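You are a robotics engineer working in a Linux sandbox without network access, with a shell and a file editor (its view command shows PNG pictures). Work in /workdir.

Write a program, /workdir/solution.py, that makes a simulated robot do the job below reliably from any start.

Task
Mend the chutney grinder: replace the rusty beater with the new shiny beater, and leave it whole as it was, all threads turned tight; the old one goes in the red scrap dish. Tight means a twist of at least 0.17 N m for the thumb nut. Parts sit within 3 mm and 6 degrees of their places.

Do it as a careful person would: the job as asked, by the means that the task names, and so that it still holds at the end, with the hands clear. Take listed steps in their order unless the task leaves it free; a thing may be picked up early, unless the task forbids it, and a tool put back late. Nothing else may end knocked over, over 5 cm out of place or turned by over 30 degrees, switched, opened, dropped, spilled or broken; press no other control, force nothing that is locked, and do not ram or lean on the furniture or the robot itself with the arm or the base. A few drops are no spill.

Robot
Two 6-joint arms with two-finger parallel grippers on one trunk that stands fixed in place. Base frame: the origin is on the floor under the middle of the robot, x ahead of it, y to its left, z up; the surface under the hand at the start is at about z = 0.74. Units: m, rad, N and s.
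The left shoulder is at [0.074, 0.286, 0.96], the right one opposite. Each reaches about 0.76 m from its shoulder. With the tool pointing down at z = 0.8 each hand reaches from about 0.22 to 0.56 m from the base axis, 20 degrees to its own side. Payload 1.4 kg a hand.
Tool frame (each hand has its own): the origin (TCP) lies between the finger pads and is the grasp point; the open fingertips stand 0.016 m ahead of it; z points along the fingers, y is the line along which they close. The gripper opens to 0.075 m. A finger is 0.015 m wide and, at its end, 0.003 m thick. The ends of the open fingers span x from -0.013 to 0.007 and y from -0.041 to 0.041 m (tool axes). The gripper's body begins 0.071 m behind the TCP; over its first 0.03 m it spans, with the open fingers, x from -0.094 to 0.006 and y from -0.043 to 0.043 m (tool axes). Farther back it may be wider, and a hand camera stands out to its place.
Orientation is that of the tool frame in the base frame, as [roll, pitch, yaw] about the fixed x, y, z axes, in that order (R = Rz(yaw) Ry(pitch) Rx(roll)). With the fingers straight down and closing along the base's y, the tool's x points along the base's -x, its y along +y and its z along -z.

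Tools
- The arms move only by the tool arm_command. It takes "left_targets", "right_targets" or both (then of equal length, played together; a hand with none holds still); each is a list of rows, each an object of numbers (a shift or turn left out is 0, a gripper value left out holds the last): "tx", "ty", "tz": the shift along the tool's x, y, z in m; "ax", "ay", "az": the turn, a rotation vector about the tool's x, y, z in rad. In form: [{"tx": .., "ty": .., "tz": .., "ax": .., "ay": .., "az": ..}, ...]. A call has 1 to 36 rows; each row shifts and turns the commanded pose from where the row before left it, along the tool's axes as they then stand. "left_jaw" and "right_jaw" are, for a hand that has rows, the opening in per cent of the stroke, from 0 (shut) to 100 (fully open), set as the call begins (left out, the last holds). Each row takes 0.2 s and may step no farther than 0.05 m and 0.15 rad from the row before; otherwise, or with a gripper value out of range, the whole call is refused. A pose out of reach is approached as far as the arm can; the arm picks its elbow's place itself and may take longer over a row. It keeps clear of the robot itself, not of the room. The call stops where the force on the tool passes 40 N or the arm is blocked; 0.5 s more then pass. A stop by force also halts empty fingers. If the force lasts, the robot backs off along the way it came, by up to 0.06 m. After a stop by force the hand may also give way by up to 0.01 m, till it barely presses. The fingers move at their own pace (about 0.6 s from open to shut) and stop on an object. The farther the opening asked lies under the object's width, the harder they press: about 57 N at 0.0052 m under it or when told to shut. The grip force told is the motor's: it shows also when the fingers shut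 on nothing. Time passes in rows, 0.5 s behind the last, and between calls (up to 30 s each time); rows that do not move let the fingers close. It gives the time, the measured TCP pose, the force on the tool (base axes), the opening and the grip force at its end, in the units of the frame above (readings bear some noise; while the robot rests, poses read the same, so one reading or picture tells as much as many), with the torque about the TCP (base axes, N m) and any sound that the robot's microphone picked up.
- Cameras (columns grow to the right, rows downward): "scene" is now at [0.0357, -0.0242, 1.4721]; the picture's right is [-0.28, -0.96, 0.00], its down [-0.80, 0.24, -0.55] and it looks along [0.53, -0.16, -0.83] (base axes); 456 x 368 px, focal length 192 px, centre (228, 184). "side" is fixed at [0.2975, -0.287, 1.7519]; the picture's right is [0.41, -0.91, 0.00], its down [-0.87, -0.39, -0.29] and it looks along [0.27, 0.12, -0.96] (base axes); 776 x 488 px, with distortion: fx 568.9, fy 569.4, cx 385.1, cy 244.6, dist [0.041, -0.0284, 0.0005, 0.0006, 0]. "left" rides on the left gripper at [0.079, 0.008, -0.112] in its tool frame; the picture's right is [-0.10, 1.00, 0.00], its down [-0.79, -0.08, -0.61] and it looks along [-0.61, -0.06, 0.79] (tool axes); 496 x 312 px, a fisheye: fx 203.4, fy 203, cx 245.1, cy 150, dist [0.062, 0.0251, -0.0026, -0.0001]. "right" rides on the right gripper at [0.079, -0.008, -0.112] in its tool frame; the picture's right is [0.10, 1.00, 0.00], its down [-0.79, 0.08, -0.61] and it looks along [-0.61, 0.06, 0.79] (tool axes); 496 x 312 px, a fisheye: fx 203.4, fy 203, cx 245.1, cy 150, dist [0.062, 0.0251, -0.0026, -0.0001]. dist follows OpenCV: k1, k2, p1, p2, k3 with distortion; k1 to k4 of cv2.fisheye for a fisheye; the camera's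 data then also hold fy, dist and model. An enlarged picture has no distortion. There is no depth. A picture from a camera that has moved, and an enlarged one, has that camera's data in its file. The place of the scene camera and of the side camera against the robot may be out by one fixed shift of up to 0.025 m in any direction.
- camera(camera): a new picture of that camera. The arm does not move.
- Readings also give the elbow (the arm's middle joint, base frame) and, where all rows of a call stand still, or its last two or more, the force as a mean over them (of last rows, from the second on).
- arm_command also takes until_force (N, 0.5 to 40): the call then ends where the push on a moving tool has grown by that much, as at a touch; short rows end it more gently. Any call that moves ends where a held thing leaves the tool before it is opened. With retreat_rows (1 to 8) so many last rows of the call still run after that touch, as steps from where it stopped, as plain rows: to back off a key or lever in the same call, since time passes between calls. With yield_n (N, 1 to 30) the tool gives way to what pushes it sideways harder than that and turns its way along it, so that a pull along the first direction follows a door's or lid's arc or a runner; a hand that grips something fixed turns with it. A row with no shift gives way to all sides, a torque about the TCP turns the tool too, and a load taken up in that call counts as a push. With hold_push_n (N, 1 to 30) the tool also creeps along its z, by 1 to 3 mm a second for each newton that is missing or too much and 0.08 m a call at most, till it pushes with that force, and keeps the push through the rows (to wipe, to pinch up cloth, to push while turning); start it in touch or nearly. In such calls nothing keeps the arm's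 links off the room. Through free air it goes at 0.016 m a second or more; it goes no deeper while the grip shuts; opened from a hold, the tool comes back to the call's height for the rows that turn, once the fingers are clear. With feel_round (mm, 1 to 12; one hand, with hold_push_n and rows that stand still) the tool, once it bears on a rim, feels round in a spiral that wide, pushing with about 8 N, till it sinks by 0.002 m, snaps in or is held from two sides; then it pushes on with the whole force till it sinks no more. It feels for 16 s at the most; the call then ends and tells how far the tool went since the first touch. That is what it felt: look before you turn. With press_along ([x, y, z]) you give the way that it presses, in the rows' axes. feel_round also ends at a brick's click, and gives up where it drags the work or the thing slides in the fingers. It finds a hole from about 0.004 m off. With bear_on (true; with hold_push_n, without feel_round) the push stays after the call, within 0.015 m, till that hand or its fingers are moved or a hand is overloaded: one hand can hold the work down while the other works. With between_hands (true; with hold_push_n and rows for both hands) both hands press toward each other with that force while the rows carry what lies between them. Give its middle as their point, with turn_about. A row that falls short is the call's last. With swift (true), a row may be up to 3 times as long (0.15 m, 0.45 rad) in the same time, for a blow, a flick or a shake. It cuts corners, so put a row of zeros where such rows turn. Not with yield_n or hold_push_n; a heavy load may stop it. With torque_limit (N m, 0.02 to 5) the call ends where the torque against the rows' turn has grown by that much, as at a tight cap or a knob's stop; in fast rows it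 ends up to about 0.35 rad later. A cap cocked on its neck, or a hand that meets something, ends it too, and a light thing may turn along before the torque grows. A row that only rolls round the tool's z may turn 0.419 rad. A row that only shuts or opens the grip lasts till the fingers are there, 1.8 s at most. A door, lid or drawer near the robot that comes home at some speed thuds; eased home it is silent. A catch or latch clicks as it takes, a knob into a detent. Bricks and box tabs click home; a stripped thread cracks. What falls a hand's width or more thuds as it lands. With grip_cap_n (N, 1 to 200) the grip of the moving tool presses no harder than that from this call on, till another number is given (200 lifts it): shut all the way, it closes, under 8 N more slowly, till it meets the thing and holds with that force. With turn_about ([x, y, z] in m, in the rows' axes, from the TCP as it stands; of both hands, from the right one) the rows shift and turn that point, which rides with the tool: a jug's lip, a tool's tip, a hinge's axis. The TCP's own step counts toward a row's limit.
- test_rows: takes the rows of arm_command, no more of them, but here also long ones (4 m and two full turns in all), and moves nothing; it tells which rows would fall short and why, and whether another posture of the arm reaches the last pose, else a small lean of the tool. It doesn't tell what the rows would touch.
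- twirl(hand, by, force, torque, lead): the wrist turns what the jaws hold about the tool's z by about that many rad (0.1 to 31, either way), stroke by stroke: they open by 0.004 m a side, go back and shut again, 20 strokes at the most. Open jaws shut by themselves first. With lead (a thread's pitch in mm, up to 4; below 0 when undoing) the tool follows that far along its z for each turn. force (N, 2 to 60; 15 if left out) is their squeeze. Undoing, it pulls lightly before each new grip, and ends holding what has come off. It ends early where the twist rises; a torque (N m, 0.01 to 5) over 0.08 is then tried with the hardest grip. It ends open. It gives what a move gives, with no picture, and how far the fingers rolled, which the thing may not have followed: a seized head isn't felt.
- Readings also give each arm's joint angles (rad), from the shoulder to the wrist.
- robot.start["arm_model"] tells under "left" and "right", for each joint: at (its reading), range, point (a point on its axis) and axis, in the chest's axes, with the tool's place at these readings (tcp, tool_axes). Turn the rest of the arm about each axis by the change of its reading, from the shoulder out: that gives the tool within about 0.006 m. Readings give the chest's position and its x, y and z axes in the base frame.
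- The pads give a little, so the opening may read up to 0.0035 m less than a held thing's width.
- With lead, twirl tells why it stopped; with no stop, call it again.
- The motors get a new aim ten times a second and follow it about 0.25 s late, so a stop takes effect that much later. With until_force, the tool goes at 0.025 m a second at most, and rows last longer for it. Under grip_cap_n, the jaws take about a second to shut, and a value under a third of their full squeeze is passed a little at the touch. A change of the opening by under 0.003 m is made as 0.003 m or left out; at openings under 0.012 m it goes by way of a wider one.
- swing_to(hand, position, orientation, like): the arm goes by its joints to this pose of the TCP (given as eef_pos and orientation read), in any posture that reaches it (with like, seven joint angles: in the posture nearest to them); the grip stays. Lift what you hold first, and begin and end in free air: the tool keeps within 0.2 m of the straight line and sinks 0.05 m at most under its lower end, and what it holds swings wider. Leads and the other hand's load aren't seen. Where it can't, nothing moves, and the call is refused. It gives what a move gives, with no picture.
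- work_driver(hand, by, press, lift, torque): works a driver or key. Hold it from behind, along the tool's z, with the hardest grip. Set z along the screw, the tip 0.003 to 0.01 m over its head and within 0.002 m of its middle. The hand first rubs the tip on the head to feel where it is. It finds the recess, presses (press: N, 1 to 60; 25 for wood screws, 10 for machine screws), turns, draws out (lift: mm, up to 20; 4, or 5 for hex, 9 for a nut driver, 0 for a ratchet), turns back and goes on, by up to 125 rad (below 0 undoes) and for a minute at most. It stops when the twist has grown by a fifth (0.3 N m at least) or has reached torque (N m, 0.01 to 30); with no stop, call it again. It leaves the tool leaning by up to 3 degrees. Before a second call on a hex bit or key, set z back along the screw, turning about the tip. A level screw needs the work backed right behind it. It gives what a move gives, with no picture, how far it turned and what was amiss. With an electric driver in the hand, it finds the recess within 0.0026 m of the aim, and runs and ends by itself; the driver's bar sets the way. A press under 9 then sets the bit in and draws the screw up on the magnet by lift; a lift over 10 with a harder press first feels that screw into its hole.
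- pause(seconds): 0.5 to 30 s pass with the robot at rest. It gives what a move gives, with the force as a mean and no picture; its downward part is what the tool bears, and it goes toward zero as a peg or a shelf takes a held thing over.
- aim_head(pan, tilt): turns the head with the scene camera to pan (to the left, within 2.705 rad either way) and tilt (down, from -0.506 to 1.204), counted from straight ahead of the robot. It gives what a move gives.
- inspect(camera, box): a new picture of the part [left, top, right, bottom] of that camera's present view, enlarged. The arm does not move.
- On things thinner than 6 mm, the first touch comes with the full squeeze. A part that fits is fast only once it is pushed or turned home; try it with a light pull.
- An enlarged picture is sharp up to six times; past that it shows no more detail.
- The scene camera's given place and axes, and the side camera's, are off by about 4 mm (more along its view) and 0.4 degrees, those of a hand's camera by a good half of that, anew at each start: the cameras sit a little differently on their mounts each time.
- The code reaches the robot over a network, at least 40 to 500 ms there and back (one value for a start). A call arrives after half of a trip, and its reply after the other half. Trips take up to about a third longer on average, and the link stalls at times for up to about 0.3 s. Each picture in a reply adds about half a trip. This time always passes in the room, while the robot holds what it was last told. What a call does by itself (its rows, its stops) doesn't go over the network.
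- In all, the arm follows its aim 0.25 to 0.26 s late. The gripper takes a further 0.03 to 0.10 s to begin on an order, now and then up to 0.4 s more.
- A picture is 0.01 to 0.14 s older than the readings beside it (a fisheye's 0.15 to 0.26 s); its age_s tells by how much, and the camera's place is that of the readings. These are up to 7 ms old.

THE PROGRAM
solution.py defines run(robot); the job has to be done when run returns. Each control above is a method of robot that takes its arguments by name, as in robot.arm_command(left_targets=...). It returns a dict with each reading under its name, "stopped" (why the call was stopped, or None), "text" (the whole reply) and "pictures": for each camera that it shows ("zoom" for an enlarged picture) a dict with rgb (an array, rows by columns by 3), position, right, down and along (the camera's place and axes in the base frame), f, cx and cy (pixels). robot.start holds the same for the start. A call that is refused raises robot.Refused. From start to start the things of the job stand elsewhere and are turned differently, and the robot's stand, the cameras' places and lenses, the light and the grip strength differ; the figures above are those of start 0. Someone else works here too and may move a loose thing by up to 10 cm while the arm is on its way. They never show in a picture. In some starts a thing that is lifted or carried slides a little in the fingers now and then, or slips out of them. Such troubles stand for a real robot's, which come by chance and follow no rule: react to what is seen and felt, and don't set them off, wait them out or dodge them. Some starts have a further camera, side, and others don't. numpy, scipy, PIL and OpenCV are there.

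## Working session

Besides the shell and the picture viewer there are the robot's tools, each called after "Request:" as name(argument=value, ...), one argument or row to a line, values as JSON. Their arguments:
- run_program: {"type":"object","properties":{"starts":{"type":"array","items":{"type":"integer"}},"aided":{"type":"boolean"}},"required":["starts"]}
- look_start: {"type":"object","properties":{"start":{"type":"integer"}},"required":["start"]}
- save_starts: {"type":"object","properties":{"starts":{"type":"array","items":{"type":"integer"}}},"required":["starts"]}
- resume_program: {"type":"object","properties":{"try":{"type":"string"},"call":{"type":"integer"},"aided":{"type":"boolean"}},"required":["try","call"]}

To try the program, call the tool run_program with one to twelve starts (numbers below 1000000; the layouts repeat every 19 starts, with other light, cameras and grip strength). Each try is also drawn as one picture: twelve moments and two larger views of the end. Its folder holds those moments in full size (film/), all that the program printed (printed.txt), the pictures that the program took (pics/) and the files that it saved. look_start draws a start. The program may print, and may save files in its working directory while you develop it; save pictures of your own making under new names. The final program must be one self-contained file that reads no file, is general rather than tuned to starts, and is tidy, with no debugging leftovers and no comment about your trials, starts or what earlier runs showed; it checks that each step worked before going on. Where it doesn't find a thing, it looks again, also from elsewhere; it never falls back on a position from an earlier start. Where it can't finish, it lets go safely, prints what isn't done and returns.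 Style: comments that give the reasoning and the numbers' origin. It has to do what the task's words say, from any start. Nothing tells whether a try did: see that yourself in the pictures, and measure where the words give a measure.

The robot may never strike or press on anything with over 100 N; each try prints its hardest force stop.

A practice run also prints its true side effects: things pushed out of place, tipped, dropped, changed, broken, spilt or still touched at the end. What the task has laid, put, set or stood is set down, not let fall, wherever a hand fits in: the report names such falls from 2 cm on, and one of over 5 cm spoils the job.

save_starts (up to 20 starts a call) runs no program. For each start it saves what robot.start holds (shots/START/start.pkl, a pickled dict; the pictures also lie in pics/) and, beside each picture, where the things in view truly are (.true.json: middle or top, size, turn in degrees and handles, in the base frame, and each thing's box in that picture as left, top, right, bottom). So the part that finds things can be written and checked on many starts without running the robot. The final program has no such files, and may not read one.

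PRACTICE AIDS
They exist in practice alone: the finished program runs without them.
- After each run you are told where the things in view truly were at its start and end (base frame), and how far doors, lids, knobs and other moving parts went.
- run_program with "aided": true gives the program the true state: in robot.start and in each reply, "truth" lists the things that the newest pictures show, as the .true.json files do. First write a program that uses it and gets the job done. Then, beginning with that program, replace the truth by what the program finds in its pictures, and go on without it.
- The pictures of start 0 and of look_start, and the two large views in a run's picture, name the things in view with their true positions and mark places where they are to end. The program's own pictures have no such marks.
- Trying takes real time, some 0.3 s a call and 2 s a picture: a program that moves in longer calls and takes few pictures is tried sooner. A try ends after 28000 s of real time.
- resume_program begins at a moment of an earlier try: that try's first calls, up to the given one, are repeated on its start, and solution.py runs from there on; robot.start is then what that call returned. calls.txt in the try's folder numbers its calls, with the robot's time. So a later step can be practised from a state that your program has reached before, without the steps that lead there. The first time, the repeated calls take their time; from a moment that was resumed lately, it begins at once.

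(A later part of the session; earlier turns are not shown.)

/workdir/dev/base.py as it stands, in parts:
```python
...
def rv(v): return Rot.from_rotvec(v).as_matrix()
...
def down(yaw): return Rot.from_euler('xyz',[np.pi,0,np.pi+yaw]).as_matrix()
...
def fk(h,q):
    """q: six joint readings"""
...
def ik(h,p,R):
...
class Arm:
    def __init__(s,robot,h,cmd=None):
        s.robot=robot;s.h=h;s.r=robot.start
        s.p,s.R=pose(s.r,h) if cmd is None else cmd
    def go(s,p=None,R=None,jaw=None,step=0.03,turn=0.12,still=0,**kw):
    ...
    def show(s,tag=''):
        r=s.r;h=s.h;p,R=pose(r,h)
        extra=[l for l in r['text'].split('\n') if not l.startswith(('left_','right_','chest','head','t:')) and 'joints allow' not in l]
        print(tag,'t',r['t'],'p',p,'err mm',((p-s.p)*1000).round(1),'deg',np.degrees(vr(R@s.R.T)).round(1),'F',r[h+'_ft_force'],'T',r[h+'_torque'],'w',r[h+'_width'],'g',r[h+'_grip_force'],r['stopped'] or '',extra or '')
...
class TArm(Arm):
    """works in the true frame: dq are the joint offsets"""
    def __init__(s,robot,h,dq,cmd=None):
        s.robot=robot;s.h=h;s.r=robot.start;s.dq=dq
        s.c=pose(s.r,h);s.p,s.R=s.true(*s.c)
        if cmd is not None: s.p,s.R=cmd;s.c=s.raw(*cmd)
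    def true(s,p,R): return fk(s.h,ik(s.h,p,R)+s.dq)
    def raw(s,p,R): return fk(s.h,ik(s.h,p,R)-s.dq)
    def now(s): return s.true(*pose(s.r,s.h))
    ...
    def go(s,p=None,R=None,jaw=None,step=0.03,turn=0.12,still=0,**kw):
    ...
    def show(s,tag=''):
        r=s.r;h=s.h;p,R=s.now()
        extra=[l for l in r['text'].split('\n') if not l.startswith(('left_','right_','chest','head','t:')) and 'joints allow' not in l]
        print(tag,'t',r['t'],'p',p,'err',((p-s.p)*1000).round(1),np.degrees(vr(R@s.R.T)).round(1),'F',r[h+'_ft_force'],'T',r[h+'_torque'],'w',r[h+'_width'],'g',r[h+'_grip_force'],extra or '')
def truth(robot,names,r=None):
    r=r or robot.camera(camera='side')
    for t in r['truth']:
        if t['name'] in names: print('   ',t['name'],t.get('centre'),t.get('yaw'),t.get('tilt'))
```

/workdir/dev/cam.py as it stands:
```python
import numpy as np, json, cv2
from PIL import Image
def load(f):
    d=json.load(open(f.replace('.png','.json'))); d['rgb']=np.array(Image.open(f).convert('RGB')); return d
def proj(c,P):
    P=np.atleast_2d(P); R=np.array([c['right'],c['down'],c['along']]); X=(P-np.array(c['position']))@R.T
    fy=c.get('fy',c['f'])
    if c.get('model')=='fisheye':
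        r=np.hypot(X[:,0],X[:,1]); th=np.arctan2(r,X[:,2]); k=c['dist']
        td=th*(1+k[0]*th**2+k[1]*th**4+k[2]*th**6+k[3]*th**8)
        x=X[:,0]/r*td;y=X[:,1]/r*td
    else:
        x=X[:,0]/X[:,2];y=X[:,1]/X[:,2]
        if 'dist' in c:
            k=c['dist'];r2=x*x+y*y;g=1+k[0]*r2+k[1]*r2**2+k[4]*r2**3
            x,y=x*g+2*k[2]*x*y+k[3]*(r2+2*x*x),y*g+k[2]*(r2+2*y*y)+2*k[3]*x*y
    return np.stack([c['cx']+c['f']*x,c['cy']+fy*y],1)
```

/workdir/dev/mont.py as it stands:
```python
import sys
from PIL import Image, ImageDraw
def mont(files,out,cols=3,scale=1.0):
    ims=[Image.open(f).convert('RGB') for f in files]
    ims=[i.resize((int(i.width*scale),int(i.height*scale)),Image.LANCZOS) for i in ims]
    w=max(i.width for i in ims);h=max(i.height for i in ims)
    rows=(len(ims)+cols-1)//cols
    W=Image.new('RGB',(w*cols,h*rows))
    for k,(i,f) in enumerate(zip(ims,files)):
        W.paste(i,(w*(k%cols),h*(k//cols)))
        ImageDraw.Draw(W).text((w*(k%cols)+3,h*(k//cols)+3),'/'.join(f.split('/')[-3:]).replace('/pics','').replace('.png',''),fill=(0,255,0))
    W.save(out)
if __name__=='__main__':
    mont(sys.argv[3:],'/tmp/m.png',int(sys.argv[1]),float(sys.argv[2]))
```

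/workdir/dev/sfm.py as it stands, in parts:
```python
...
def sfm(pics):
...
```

View /tmp/m.png

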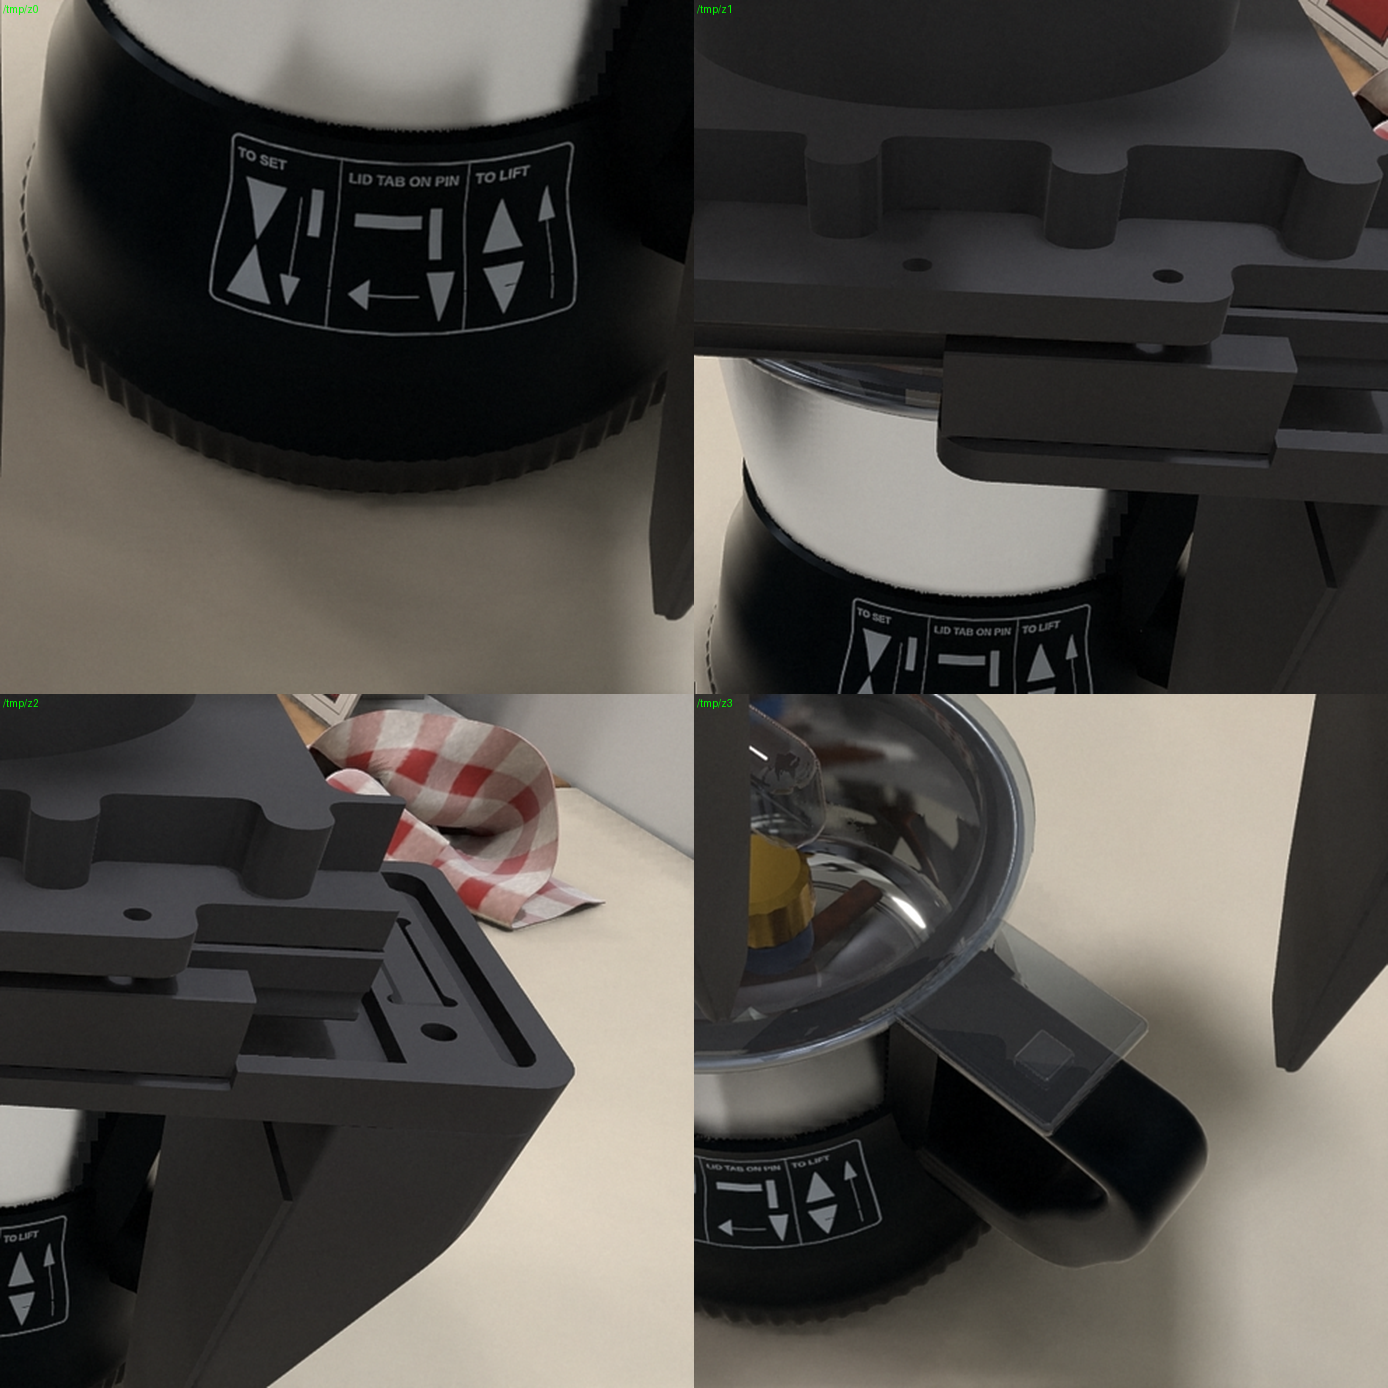

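```bash
cd /workdir; cat > /tmp/b.py <<'E'
import sys; sys.path.insert(0,'dev')
from sfm import *
from cam import *
from PIL import ImageDraw
d='runs/003_start0';h='right'
log=pickle.load(open(d+'/log.pkl','rb'));S=pickle.load(open(d+'/sfm.pkl','rb'))
G=rv(np.radians([1.7499,-1.3848,-0.1561]));c=np.array([.4,-.1,.9])
f=lambda P:1.0461*(P-c)@G.T+c+[0.0133,0.0149,-0.0062]
def camat(i):
    cc=dict(log[i]['pic']);R=G@S['Rs'][i];cc.update(position=f(S['Ps'][i]),right=R[:,0],down=R[:,1],along=R[:,2]);return cc
# orthophoto medians at given heights
mask=cv2.imread('/tmp/mask.png',0)
def ortho(P,half,n=160):
    g=np.linspace(-half,half,n);XX,YY=np.meshgrid(-g,-g,indexing='ij');Q=np.stack([XX+P[0],YY+P[1],0*XX+P[2]],-1).reshape(-1,3)
    ims=[]
    for i in range(len(log)):
        if S['cnt'][i]<100: continue
        cc=camat(i);u=(proj(cc,Q)-0.5).astype(np.float32).reshape(n,n,2)
        im=cv2.remap(cc['rgb'],u[...,0],u[...,1],cv2.INTER_CUBIC).astype(float);m=cv2.remap(mask,u[...,0],u[...,1],cv2.INTER_NEAREST)
        if m[n//2,n//2]==0: continue
        im[m==0]=np.nan;ims.append(im)
    return np.nan_to_num(np.nanmedian(ims,0)).astype(np.uint8)
rowsim=[]
for P in([0.423,-0.076,0.836],[0.64,-0.272,0.758],[0.373,0.162,0.766],[0.473,0.157,0.81],[0.666,-0.438,0.762]):
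    r=[]
    for dz in(-0.02,-0.015,-0.01,-0.005,0,0.005):
        im=ortho(np.array(P)+[0,0,dz],0.04 if P[1]>-0.4 else 0.08,200);im[100,::4]=(0,255,0);im[::4,100]=(0,255,0);r.append(im)
    rowsim.append(np.hstack(r))
Image.fromarray(np.vstack(rowsim)).save('/tmp/m.png')
E
python3 /tmp/b.py 2>&1 | tail -3
```

```text
(no output)
```

View /tmp/m.png

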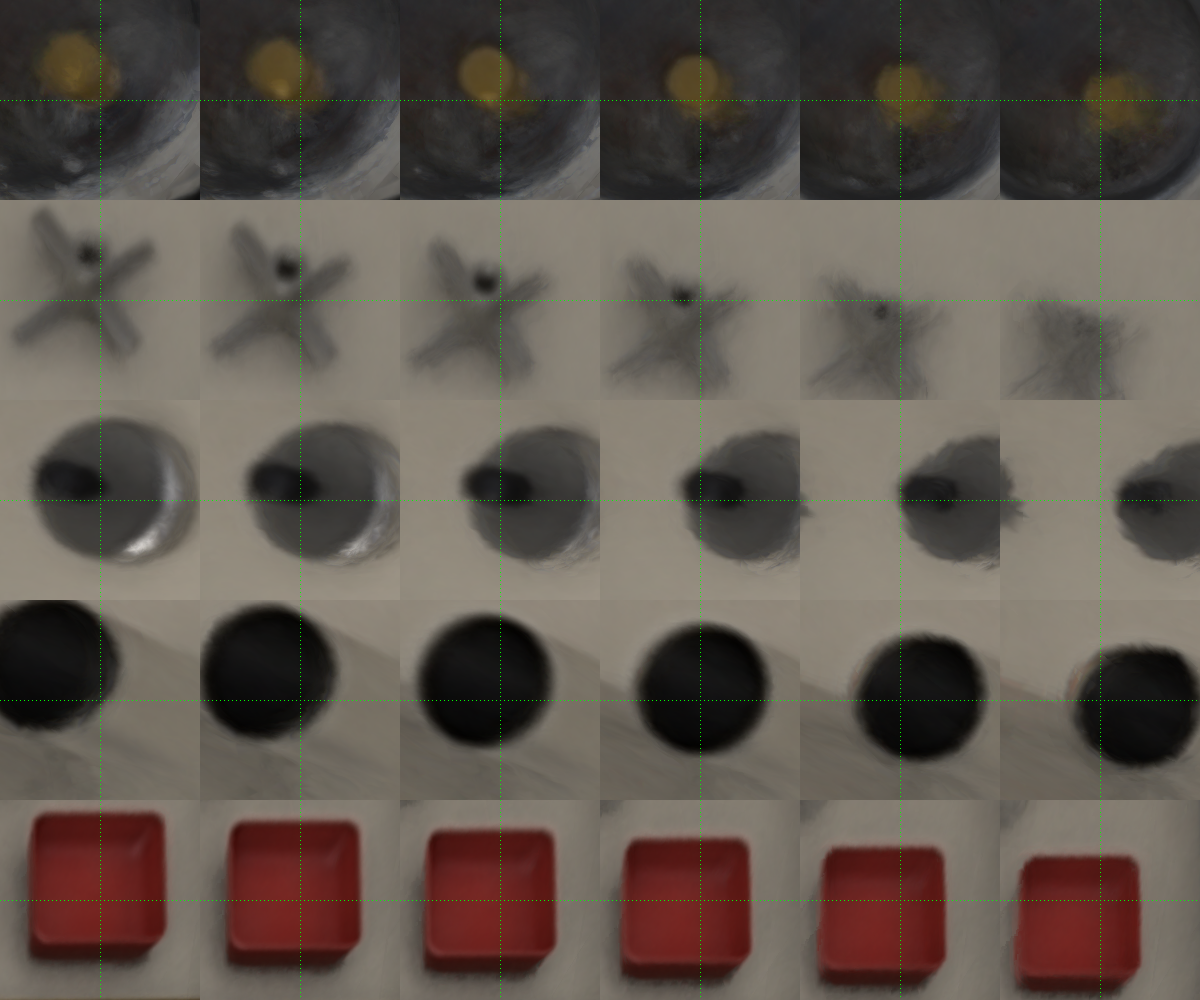

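```bash
cd /workdir; python3 - <<'E'
s=open('dev/base.py').read()
s=s.replace("def __init__(s,robot,h,dq,cmd=None):\n        s.robot=robot;s.h=h;s.r=robot.start;s.dq=dq","def __init__(s,robot,h,dq,off,cmd=None):\n        s.robot=robot;s.h=h;s.r=robot.start;s.dq=dq;s.off=np.array(off)")
s=s.replace("def true(s,p,R): return fk(s.h,ik(s.h,p,R)+s.dq)","def true(s,p,R):\n        p,R=fk(s.h,ik(s.h,p,R)+s.dq);return p+s.off,R")
s=s.replace("fk(s.h,ik(s.h,p,R)-s.dq)","fk(s.h,ik(s.h,p-s.off,R)-s.dq)")
s+='''
DQ0=np.radians([0.0172,0.982,-0.0175,-3.0182,-1.3238,0.2872]);OFF0=[-0.0092,-0.005,0.0095]
def look(robot,h='right',box=(185,60,305,180)): return robot.inspect(camera=h,box=list(box))
'''
open('dev/base.py','w').write(s)
E
cat > dev/e2.py <<'E'
def run(robot):
    L=Arm(robot,'left');L.go([0.25,0.35,1.0],down(0))
    a=TArm(robot,'right',DQ0,OFF0)
    J=np.array([0.423,-0.076,0]);y=np.radians(-46)
    N=('chutney jar','chutney jar lid')
    a.go(J+[0,0,0.93],down(y),jaw=50);look(robot)
    a.go(J+[0,0,0.881],step=0.01,still=2);a.show('down');look(robot)
    a.go(jaw=0,still=4);a.show('grip');truth(robot,N,look(robot))
    for k in range(1,9):
        a.go(R=down(y+0.08*k),turn=0.04);a.show(k);truth(robot,N,look(robot,box=(100,0,400,200)))
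    for k in range(1,4):
        a.go(a.p+[0,0,0.004]);a.show(k);truth(robot,N,look(robot,box=(100,0,400,200)))
E
cat dev/base.py dev/e2.py > solution.py
```

```text
(no output)
```

Request:
run_program(
  starts=[0],
  aided=true,
)

```text
start 0: the program ran to its end; ended at 29 s after 29 calls; force stops 0; side effects: chutney lid is still touched; picture: runs/006_start0/film.png
truly, at the start (base frame, m): chutney jar middle [0.44, -0.092, 0.795], turned -46.0 degrees; shiny beater middle [0.64, -0.272, 0.749], turned -55.0 degrees; sealing collar middle [0.423, -0.076, 0.813], turned -46.0 degrees; thumb nut middle [0.423, -0.076, 0.827], turned -46.0 degrees; chutney jar lid middle [0.435, -0.088, 0.864], turned -46.0 degrees; rusty beater middle [0.423, -0.076, 0.799], turned -46.0 degrees; scrap dish top [0.666, -0.438, 0.744], turned 180.0 degrees; filter lid middle [0.373, 0.162, 0.753], turned -90.0 degrees; brass tray middle [0.448, -0.433, 0.748], turned -90.0 degrees; filter pot middle [0.473, 0.157, 0.775], turned -90.0 degrees; pressing disc middle [0.378, 0.262, 0.769], turned -90.0 degrees; pierced cup middle [0.473, 0.262, 0.773], turned -90.0 degrees
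truly, at the end (base frame, m): chutney jar middle [0.449, -0.081, 0.802], turned -10.0 degrees; shiny beater middle [0.64, -0.272, 0.749], turned -55.0 degrees; sealing collar middle [0.426, -0.076, 0.82], turned -10.0 degrees; thumb nut middle [0.426, -0.076, 0.833], turned -10.0 degrees; chutney jar lid middle [0.442, -0.079, 0.871], turned -10.0 degrees; rusty beater middle [0.426, -0.076, 0.806], turned -10.0 degrees; scrap dish top [0.666, -0.438, 0.744], turned 180.0 degrees; filter pot middle [0.473, 0.157, 0.775], turned -90.0 degrees; filter lid middle [0.373, 0.162, 0.753], turned -90.0 degrees; pressing disc middle [0.378, 0.262, 0.769], turned -90.0 degrees; pierced cup middle [0.473, 0.262, 0.773], turned -90.0 degrees; red gift box right inner wall middle [0.443, 0.468, 0.741], turned to 0.0 degrees (shut 90.0, open 0.0); red gift box right front ear middle [0.354, 0.555, 0.741], turned to -0.0 degrees (shut 90.0, open 0.0); red gift box right wall top middle [0.443, 0.505, 0.741], turned to 0.0 degrees (shut 90.0, open 0.0); red gift box right outer wall middle [0.443, 0.542, 0.741], turned to -0.0 degrees (shut 90.0, open 0.0); brass tray middle [0.448, -0.433, 0.748], turned -90.0 degrees
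truly, parts that move: red gift box right inner wall turns from 90 (shut) to 0 (open) degrees: 0 at the start, 0 to 0 on the way, 0 at the end; red gift box right front ear turns from 90 (shut) to 0 (open) degrees: -0 at the start, -0 to -0 on the way, -0 at the end; red gift box right wall top turns from 90 (shut) to 0 (open) degrees: 0 at the start, 0 to 0 on the way, 0 at the end; red gift box right outer wall turns from 90 (shut) to 0 (open) degrees: -0 at the start, -0 to -0 on the way, -0 at the end
```

```bash
cd /workdir; cat runs/006_start0/out.txt; cd runs/006_start0/pics; python3 /workdir/dev/mont.py 3 1 $(ls *zoom.png | sed -n '1p;2p;3p;7p;11p;14p')
```

```text
down t 7.9 p [ 0.4209 -0.0766  0.8824] err [-2.1 -0.6  1.4] [0.1 0.2 0.1] F [-1.2, 0.4, 0.7] T [0.03, 0.02, 0.04] w 0.038 g 0.0 
grip t 10.3 p [ 0.4222 -0.0761  0.8818] err [-0.8 -0.1  0.8] [ 0.3 -0.   0.1] F [-1.1, 0.1, 1.1] T [-0.15, 0.12, 0.07] w 0.0132 g 57.1 
    chutney jar [0.439, -0.093, 0.795] -46.0 0
    chutney jar lid [0.435, -0.089, 0.864] -46.0 0
1 t 11.9 p [ 0.4214 -0.0761  0.8819] err [-1.6 -0.1  0.9] [ 0.3  0.1 -1.1] F [-5.7, -1.5, 0.0] T [0.08, 0.05, -0.1] w 0.0132 g 56.9 
    chutney jar [0.439, -0.093, 0.795] -43.0 0
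    chutney jar lid [0.435, -0.089, 0.864] -43.0 0
2 t 13.7 p [ 0.4223 -0.0758  0.882 ] err [-0.7  0.2  1. ] [ 0.2  0.2 -1. ] F [-4.5, -1.8, -0.1] T [0.08, 0.04, -0.14] w 0.0132 g 56.9 
    chutney jar [0.442, -0.093, 0.795] -39.0 0
    chutney jar lid [0.438, -0.089, 0.864] -39.0 0
3 t 15.5 p [ 0.4223 -0.0755  0.882 ] err [-0.7  0.5  1. ] [ 0.3  0.1 -1.4] F [-5.0, -2.4, -1.8] T [-0.05, 0.17, -0.14] w 0.0132 g 57.0 
    chutney jar [0.444, -0.091, 0.795] -34.0 0
    chutney jar lid [0.438, -0.087, 0.864] -34.0 0
4 t 17.1 p [ 0.4226 -0.0764  0.882 ] err [-0.4 -0.4  1. ] [ 0.3  0.2 -1.2] F [4.2, 0.0, 1.9] T [0.08, 0.06, -0.18] w 0.0132 g 56.6 
    chutney jar [0.445, -0.09, 0.795] -30.0 0
    chutney jar lid [0.44, -0.087, 0.864] -30.0 0
5 t 18.9 p [ 0.4221 -0.0756  0.8818] err [-0.9  0.4  0.8] [ 0.3  0.3 -1.2] F [-4.9, -2.0, -0.2] T [-0.01, 0.14, -0.19] w 0.0132 g 57.0 
    chutney jar [0.445, -0.087, 0.795] -25.0 0
    chutney jar lid [0.44, -0.085, 0.864] -25.0 0
6 t 20.5 p [ 0.421  -0.0756  0.882 ] err [-2.   0.4  1. ] [ 0.3  0.2 -1.3] F [4.8, 1.7, 4.8] T [-0.03, 0.28, -0.24] w 0.0132 g 56.6 
    chutney jar [0.445, -0.085, 0.795] -21.0 0
    chutney jar lid [0.439, -0.083, 0.864] -21.0 0
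7 t 22.3 p [ 0.4217 -0.076   0.8821] err [-1.3 -0.   1.1] [ 0.4  0.4 -0.4] F [-4.8, -3.4, 0.4] T [0.09, 0.16, -0.09] w 0.0132 g 57.0 
    chutney jar [0.446, -0.083, 0.795] -15.0 0
    chutney jar lid [0.44, -0.082, 0.864] -15.0 0
8 t 24.1 p [ 0.4203 -0.0753  0.882 ] err [-2.7  0.7  1. ] [ 0.4  0.2 -0.8] F [-1.7, -1.0, 0.1] T [-0.12, 0.22, -0.08] w 0.0132 g 56.9 
    chutney jar [0.445, -0.08, 0.796] -11.0 0
    chutney jar lid [0.439, -0.079, 0.864] -11.0 0
1 t 25.5 p [ 0.4203 -0.0758  0.8825] err [-2.7  0.2 -2.5] [ 0.4  0.2 -0.8] F [-3.2, -1.6, -3.3] T [-0.02, 0.15, -0.1] w 0.0132 g 56.5 
    chutney jar [0.445, -0.08, 0.796] -11.0 0
    chutney jar lid [0.439, -0.079, 0.864] -11.0 0
2 t 26.9 p [ 0.4223 -0.0756  0.8853] err [-0.7  0.4 -3.7] [ 0.2 -0.2 -0.4] F [-5.1, -3.4, -6.9] T [0.03, 0.12, -0.04] w 0.0132 g 57.4 
    chutney jar [0.449, -0.081, 0.798] -11.0 1
    chutney jar lid [0.442, -0.08, 0.867] -11.0 1
3 t 28.3 p [ 0.4227 -0.0751  0.8896] err [-0.3  0.9 -3.4] [ 0.2 -0.3 -0.3] F [-4.2, -3.2, -6.7] T [0.04, 0.13, -0.04] w 0.0132 g 57.3 
    chutney jar [0.449, -0.081, 0.802] -10.0 1
    chutney jar lid [0.442, -0.079, 0.871] -10.0 1
```

View /tmp/m.png

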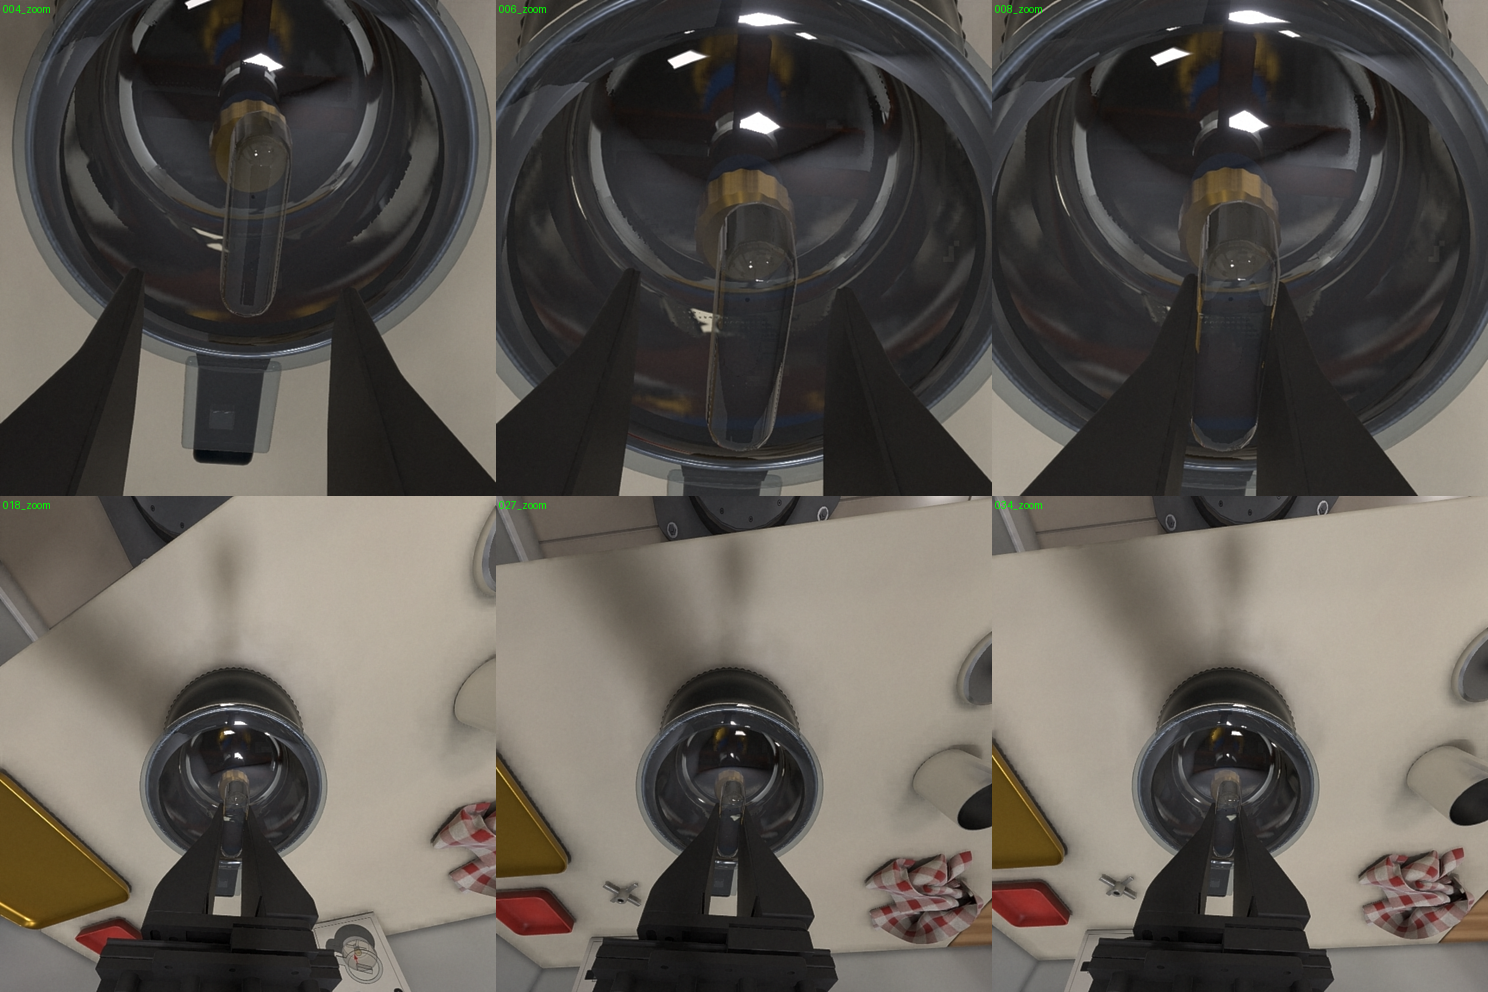

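```bash
cd /workdir; head -8 runs/006_start0/calls.txt; cat > dev/e2.py <<'E'
def run(robot):
    J=np.array([0.423,-0.076,0]);y=np.radians(-46)
    a=TArm(robot,'right',DQ0,OFF0,cmd=(J+[0,0,0.881],down(y)))
    N=('chutney jar','chutney jar lid')
    for k in range(1,4):
        a.go(a.p-[0,0,0.003]);a.show('push')
    for k in range(1,10):
        a.go(R=down(y+0.08*k),turn=0.04);a.show(k);truth(robot,N,look(robot,box=(100,0,400,200)))
    for k in range(1,7):
        a.go(a.p+[0,0,0.004]);a.show(k);truth(robot,N,look(robot,box=(100,0,400,200)))
E
cat dev/base.py dev/e2.py > solution.py
```

```text
1 2.7 s arm_command
2 5.3 s arm_command
3 5.6 s inspect
4 7.9 s arm_command
5 8.1 s inspect
6 10.3 s arm_command
7 10.5 s inspect
8 11.9 s arm_command
```

Request:
resume_program(
  try="006_start0",
  call=6,
  aided=true,
)

```text
start 0: the program ran to its end; ended at 37 s after 33 calls; force stops 0; side effects: chutney lid is still touched; picture: runs/007_start0/film.png
truly, at the start (base frame, m): chutney jar middle [0.44, -0.092, 0.795], turned -46.0 degrees; shiny beater middle [0.64, -0.272, 0.749], turned -55.0 degrees; sealing collar middle [0.423, -0.076, 0.813], turned -46.0 degrees; thumb nut middle [0.423, -0.076, 0.827], turned -46.0 degrees; chutney jar lid middle [0.435, -0.088, 0.864], turned -46.0 degrees; rusty beater middle [0.423, -0.076, 0.799], turned -46.0 degrees; scrap dish top [0.666, -0.438, 0.744], turned 180.0 degrees; filter lid middle [0.373, 0.162, 0.753], turned -90.0 degrees; brass tray middle [0.448, -0.433, 0.748], turned -90.0 degrees; filter pot middle [0.473, 0.157, 0.775], turned -90.0 degrees; pressing disc middle [0.378, 0.262, 0.769], turned -90.0 degrees; pierced cup middle [0.473, 0.262, 0.773], turned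 -90.0 degrees
truly, at the end (base frame, m): chutney jar middle [0.45, -0.079, 0.803], turned -6.0 degrees; shiny beater middle [0.64, -0.272, 0.749], turned -55.0 degrees; sealing collar middle [0.427, -0.077, 0.82], turned -6.0 degrees; thumb nut middle [0.427, -0.076, 0.834], turned -6.0 degrees; chutney jar lid middle [0.443, -0.078, 0.872], turned -6.0 degrees; rusty beater middle [0.427, -0.077, 0.806], turned -6.0 degrees; scrap dish top [0.666, -0.438, 0.744], turned 180.0 degrees; filter pot middle [0.473, 0.157, 0.775], turned -90.0 degrees; filter lid middle [0.373, 0.162, 0.753], turned -90.0 degrees; pressing disc middle [0.378, 0.262, 0.769], turned -90.0 degrees; pierced cup middle [0.473, 0.262, 0.773], turned -90.0 degrees; red gift box right inner wall middle [0.443, 0.468, 0.741], turned to 0.0 degrees (shut 90.0, open 0.0); red gift box right front ear middle [0.354, 0.555, 0.741], turned to -0.0 degrees (shut 90.0, open 0.0); red gift box right wall top middle [0.443, 0.505, 0.741], turned to 0.0 degrees (shut 90.0, open 0.0); red gift box right outer wall middle [0.443, 0.542, 0.741], turned to -0.0 degrees (shut 90.0, open 0.0); brass tray middle [0.448, -0.433, 0.748], turned -90.0 degrees
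truly, parts that move: red gift box right inner wall turns from 90 (shut) to 0 (open) degrees: 0 at the start, 0 to 0 on the way, 0 at the end; red gift box right front ear turns from 90 (shut) to 0 (open) degrees: -0 at the start, -0 to -0 on the way, -0 at the end; red gift box right wall top turns from 90 (shut) to 0 (open) degrees: 0 at the start, 0 to 0 on the way, 0 at the end; red gift box right outer wall turns from 90 (shut) to 0 (open) degrees: -0 at the start, -0 to -0 on the way, -0 at the end
```

```bash
cd /workdir; cat $(ls -d runs/* | tail -1)/out.txt | cut -c1-220
```

```text
push t 11.2 p [ 0.422  -0.0758  0.8814] err [-1.   0.2  3.4] [ 0.4 -0.1  0.1] F [6.5, 2.9, 9.3] T [-0.4, 0.41, 0.09] w 0.0132 g 56.9 
push t 12.2 p [ 0.4219 -0.0761  0.8809] err [-1.1 -0.1  5.9] [ 0.5 -0.1  0.1] F [6.1, 2.9, 12.7] T [-0.65, 0.51, 0.13] w 0.0132 g 56.7 
push t 13.2 p [ 0.4214 -0.0754  0.8803] err [-1.6  0.6  8.3] [ 0.5 -0.1  0.2] F [4.7, 1.7, 16.2] T [-0.67, 0.34, 0.18] w 0.0132 g 56.9 
1 t 14.4 p [ 0.4213 -0.0751  0.8802] err [-1.7  0.9  8.2] [ 0.5  0.4 -2.7] F [2.7, 2.0, 15.5] T [-0.49, -0.08, -0.47] w 0.0132 g 57.1 
    chutney jar [0.439, -0.093, 0.795] -45.0 0
    chutney jar lid [0.435, -0.089, 0.864] -45.0 0
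2 t 16.3 p [ 0.4204 -0.0749  0.8802] err [-2.6  1.1  8.2] [ 0.5  0.7 -3.1] F [3.2, -0.4, 15.7] T [-0.28, -0.23, -0.57] w 0.0132 g 56.8 
    chutney jar [0.44, -0.092, 0.795] -41.0 0
    chutney jar lid [0.435, -0.088, 0.864] -41.0 0
3 t 18.1 p [ 0.4197 -0.0759  0.8806] err [-3.3  0.1  8.6] [ 0.5  0.8 -3.1] F [3.6, -0.5, 15.4] T [-0.27, 0.3, -0.41] w 0.0132 g 57.3 
    chutney jar [0.44, -0.092, 0.795] -37.0 0
    chutney jar lid [0.435, -0.088, 0.864] -37.0 0
4 t 19.7 p [ 0.4188 -0.0762  0.8803] err [-4.2 -0.2  8.3] [ 0.4  0.9 -2.9] F [-1.4, -2.2, 12.7] T [-0.26, 0.13, -0.43] w 0.0132 g 56.6 
    chutney jar [0.441, -0.09, 0.795] -32.0 0
    chutney jar lid [0.435, -0.087, 0.864] -32.0 0
5 t 21.5 p [ 0.4182 -0.0753  0.8802] err [-4.8  0.7  8.2] [ 0.5  0.9 -2.9] F [1.1, -1.2, 14.3] T [-0.21, 0.26, -0.41] w 0.0132 g 57.5 
    chutney jar [0.441, -0.088, 0.795] -28.0 0
    chutney jar lid [0.436, -0.085, 0.864] -28.0 0
6 t 23.0 p [ 0.4175 -0.0762  0.8803] err [-5.5 -0.2  8.3] [ 0.4  1.1 -2.9] F [-3.1, -2.8, 12.1] T [-0.1, -0.15, -0.5] w 0.0132 g 56.7 
    chutney jar [0.441, -0.087, 0.795] -23.0 0
    chutney jar lid [0.435, -0.084, 0.864] -23.0 0
7 t 24.8 p [ 0.4176 -0.0753  0.8805] err [-5.4  0.7  8.5] [ 0.3  1.1 -2.6] F [-3.0, -3.2, 13.4] T [-0.05, -0.11, -0.49] w 0.0132 g 57.5 
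    chutney jar [0.442, -0.084, 0.795] -18.0 0
    chutney jar lid [0.436, -0.082, 0.864] -18.0 0
8 t 26.6 p [ 0.4174 -0.0747  0.8808] err [-5.6  1.3  8.8] [ 0.3  1.1 -2.7] F [-2.4, -2.5, 10.1] T [-0.06, 0.02, -0.41] w 0.0132 g 56.9 
    chutney jar [0.442, -0.081, 0.795] -14.0 0
    chutney jar lid [0.436, -0.08, 0.864] -14.0 0
9 t 28.4 p [ 0.4188 -0.0749  0.8809] err [-4.2  1.1  8.9] [ 0.3  1.2 -2.4] F [-3.8, -3.0, 8.2] T [-0.04, 0.0, -0.42] w 0.0132 g 56.9 
    chutney jar [0.444, -0.079, 0.795] -9.0 0
    chutney jar lid [0.438, -0.078, 0.864] -9.0 0
1 t 29.8 p [ 0.4185 -0.0744  0.8813] err [-4.5  1.6  5.3] [ 0.3  1.  -1.6] F [-3.6, -2.4, 4.3] T [-0.12, 0.48, -0.14] w 0.0132 g 56.8 
    chutney jar [0.443, -0.078, 0.796] -8.0 0
    chutney jar lid [0.437, -0.077, 0.864] -8.0 0
2 t 31.3 p [ 0.4194 -0.0747  0.882 ] err [-3.6  1.3  2. ] [ 0.4  1.  -1. ] F [1.7, 0.9, 3.5] T [0.03, 0.19, -0.22] w 0.0132 g 57.1 
    chutney jar [0.444, -0.078, 0.795] -7.0 0
    chutney jar lid [0.438, -0.077, 0.864] -7.0 0
3 t 32.7 p [ 0.4193 -0.0745  0.8825] err [-3.7  1.5 -1.5] [ 0.3  0.9 -0.9] F [-1.7, -1.1, -2.9] T [0.04, 0.29, -0.07] w 0.0132 g 57.4 
    chutney jar [0.444, -0.078, 0.796] -7.0 0
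    chutney jar lid [0.438, -0.077, 0.864] -7.0 0
4 t 34.1 p [ 0.4229 -0.0751  0.8846] err [-0.1  0.9 -3.4] [ 0.   0.1 -0.4] F [-6.0, -3.3, -7.1] T [0.02, 0.16, -0.02] w 0.0132 g 56.7 
    chutney jar [0.45, -0.079, 0.798] -6.0 1
    chutney jar lid [0.443, -0.078, 0.866] -6.0 1
5 t 35.5 p [ 0.4232 -0.0757  0.8863] err [ 0.2  0.3 -5.7] [-0.1 -0.  -0.3] F [0.2, -1.1, -6.5] T [0.03, 0.11, -0.02] w 0.0132 g 57.1 
    chutney jar [0.45, -0.079, 0.799] -6.0 1
    chutney jar lid [0.443, -0.078, 0.867] -6.0 1
6 t 36.8 p [ 0.4234 -0.0753  0.8905] err [ 0.4  0.7 -5.5] [-0.1  0.1 -0.3] F [-3.5, -2.3, -7.4] T [0.01, 0.09, -0.02] w 0.0132 g 56.9 
    chutney jar [0.45, -0.079, 0.803] -6.0 1
    chutney jar lid [0.443, -0.078, 0.872] -6.0 1
```

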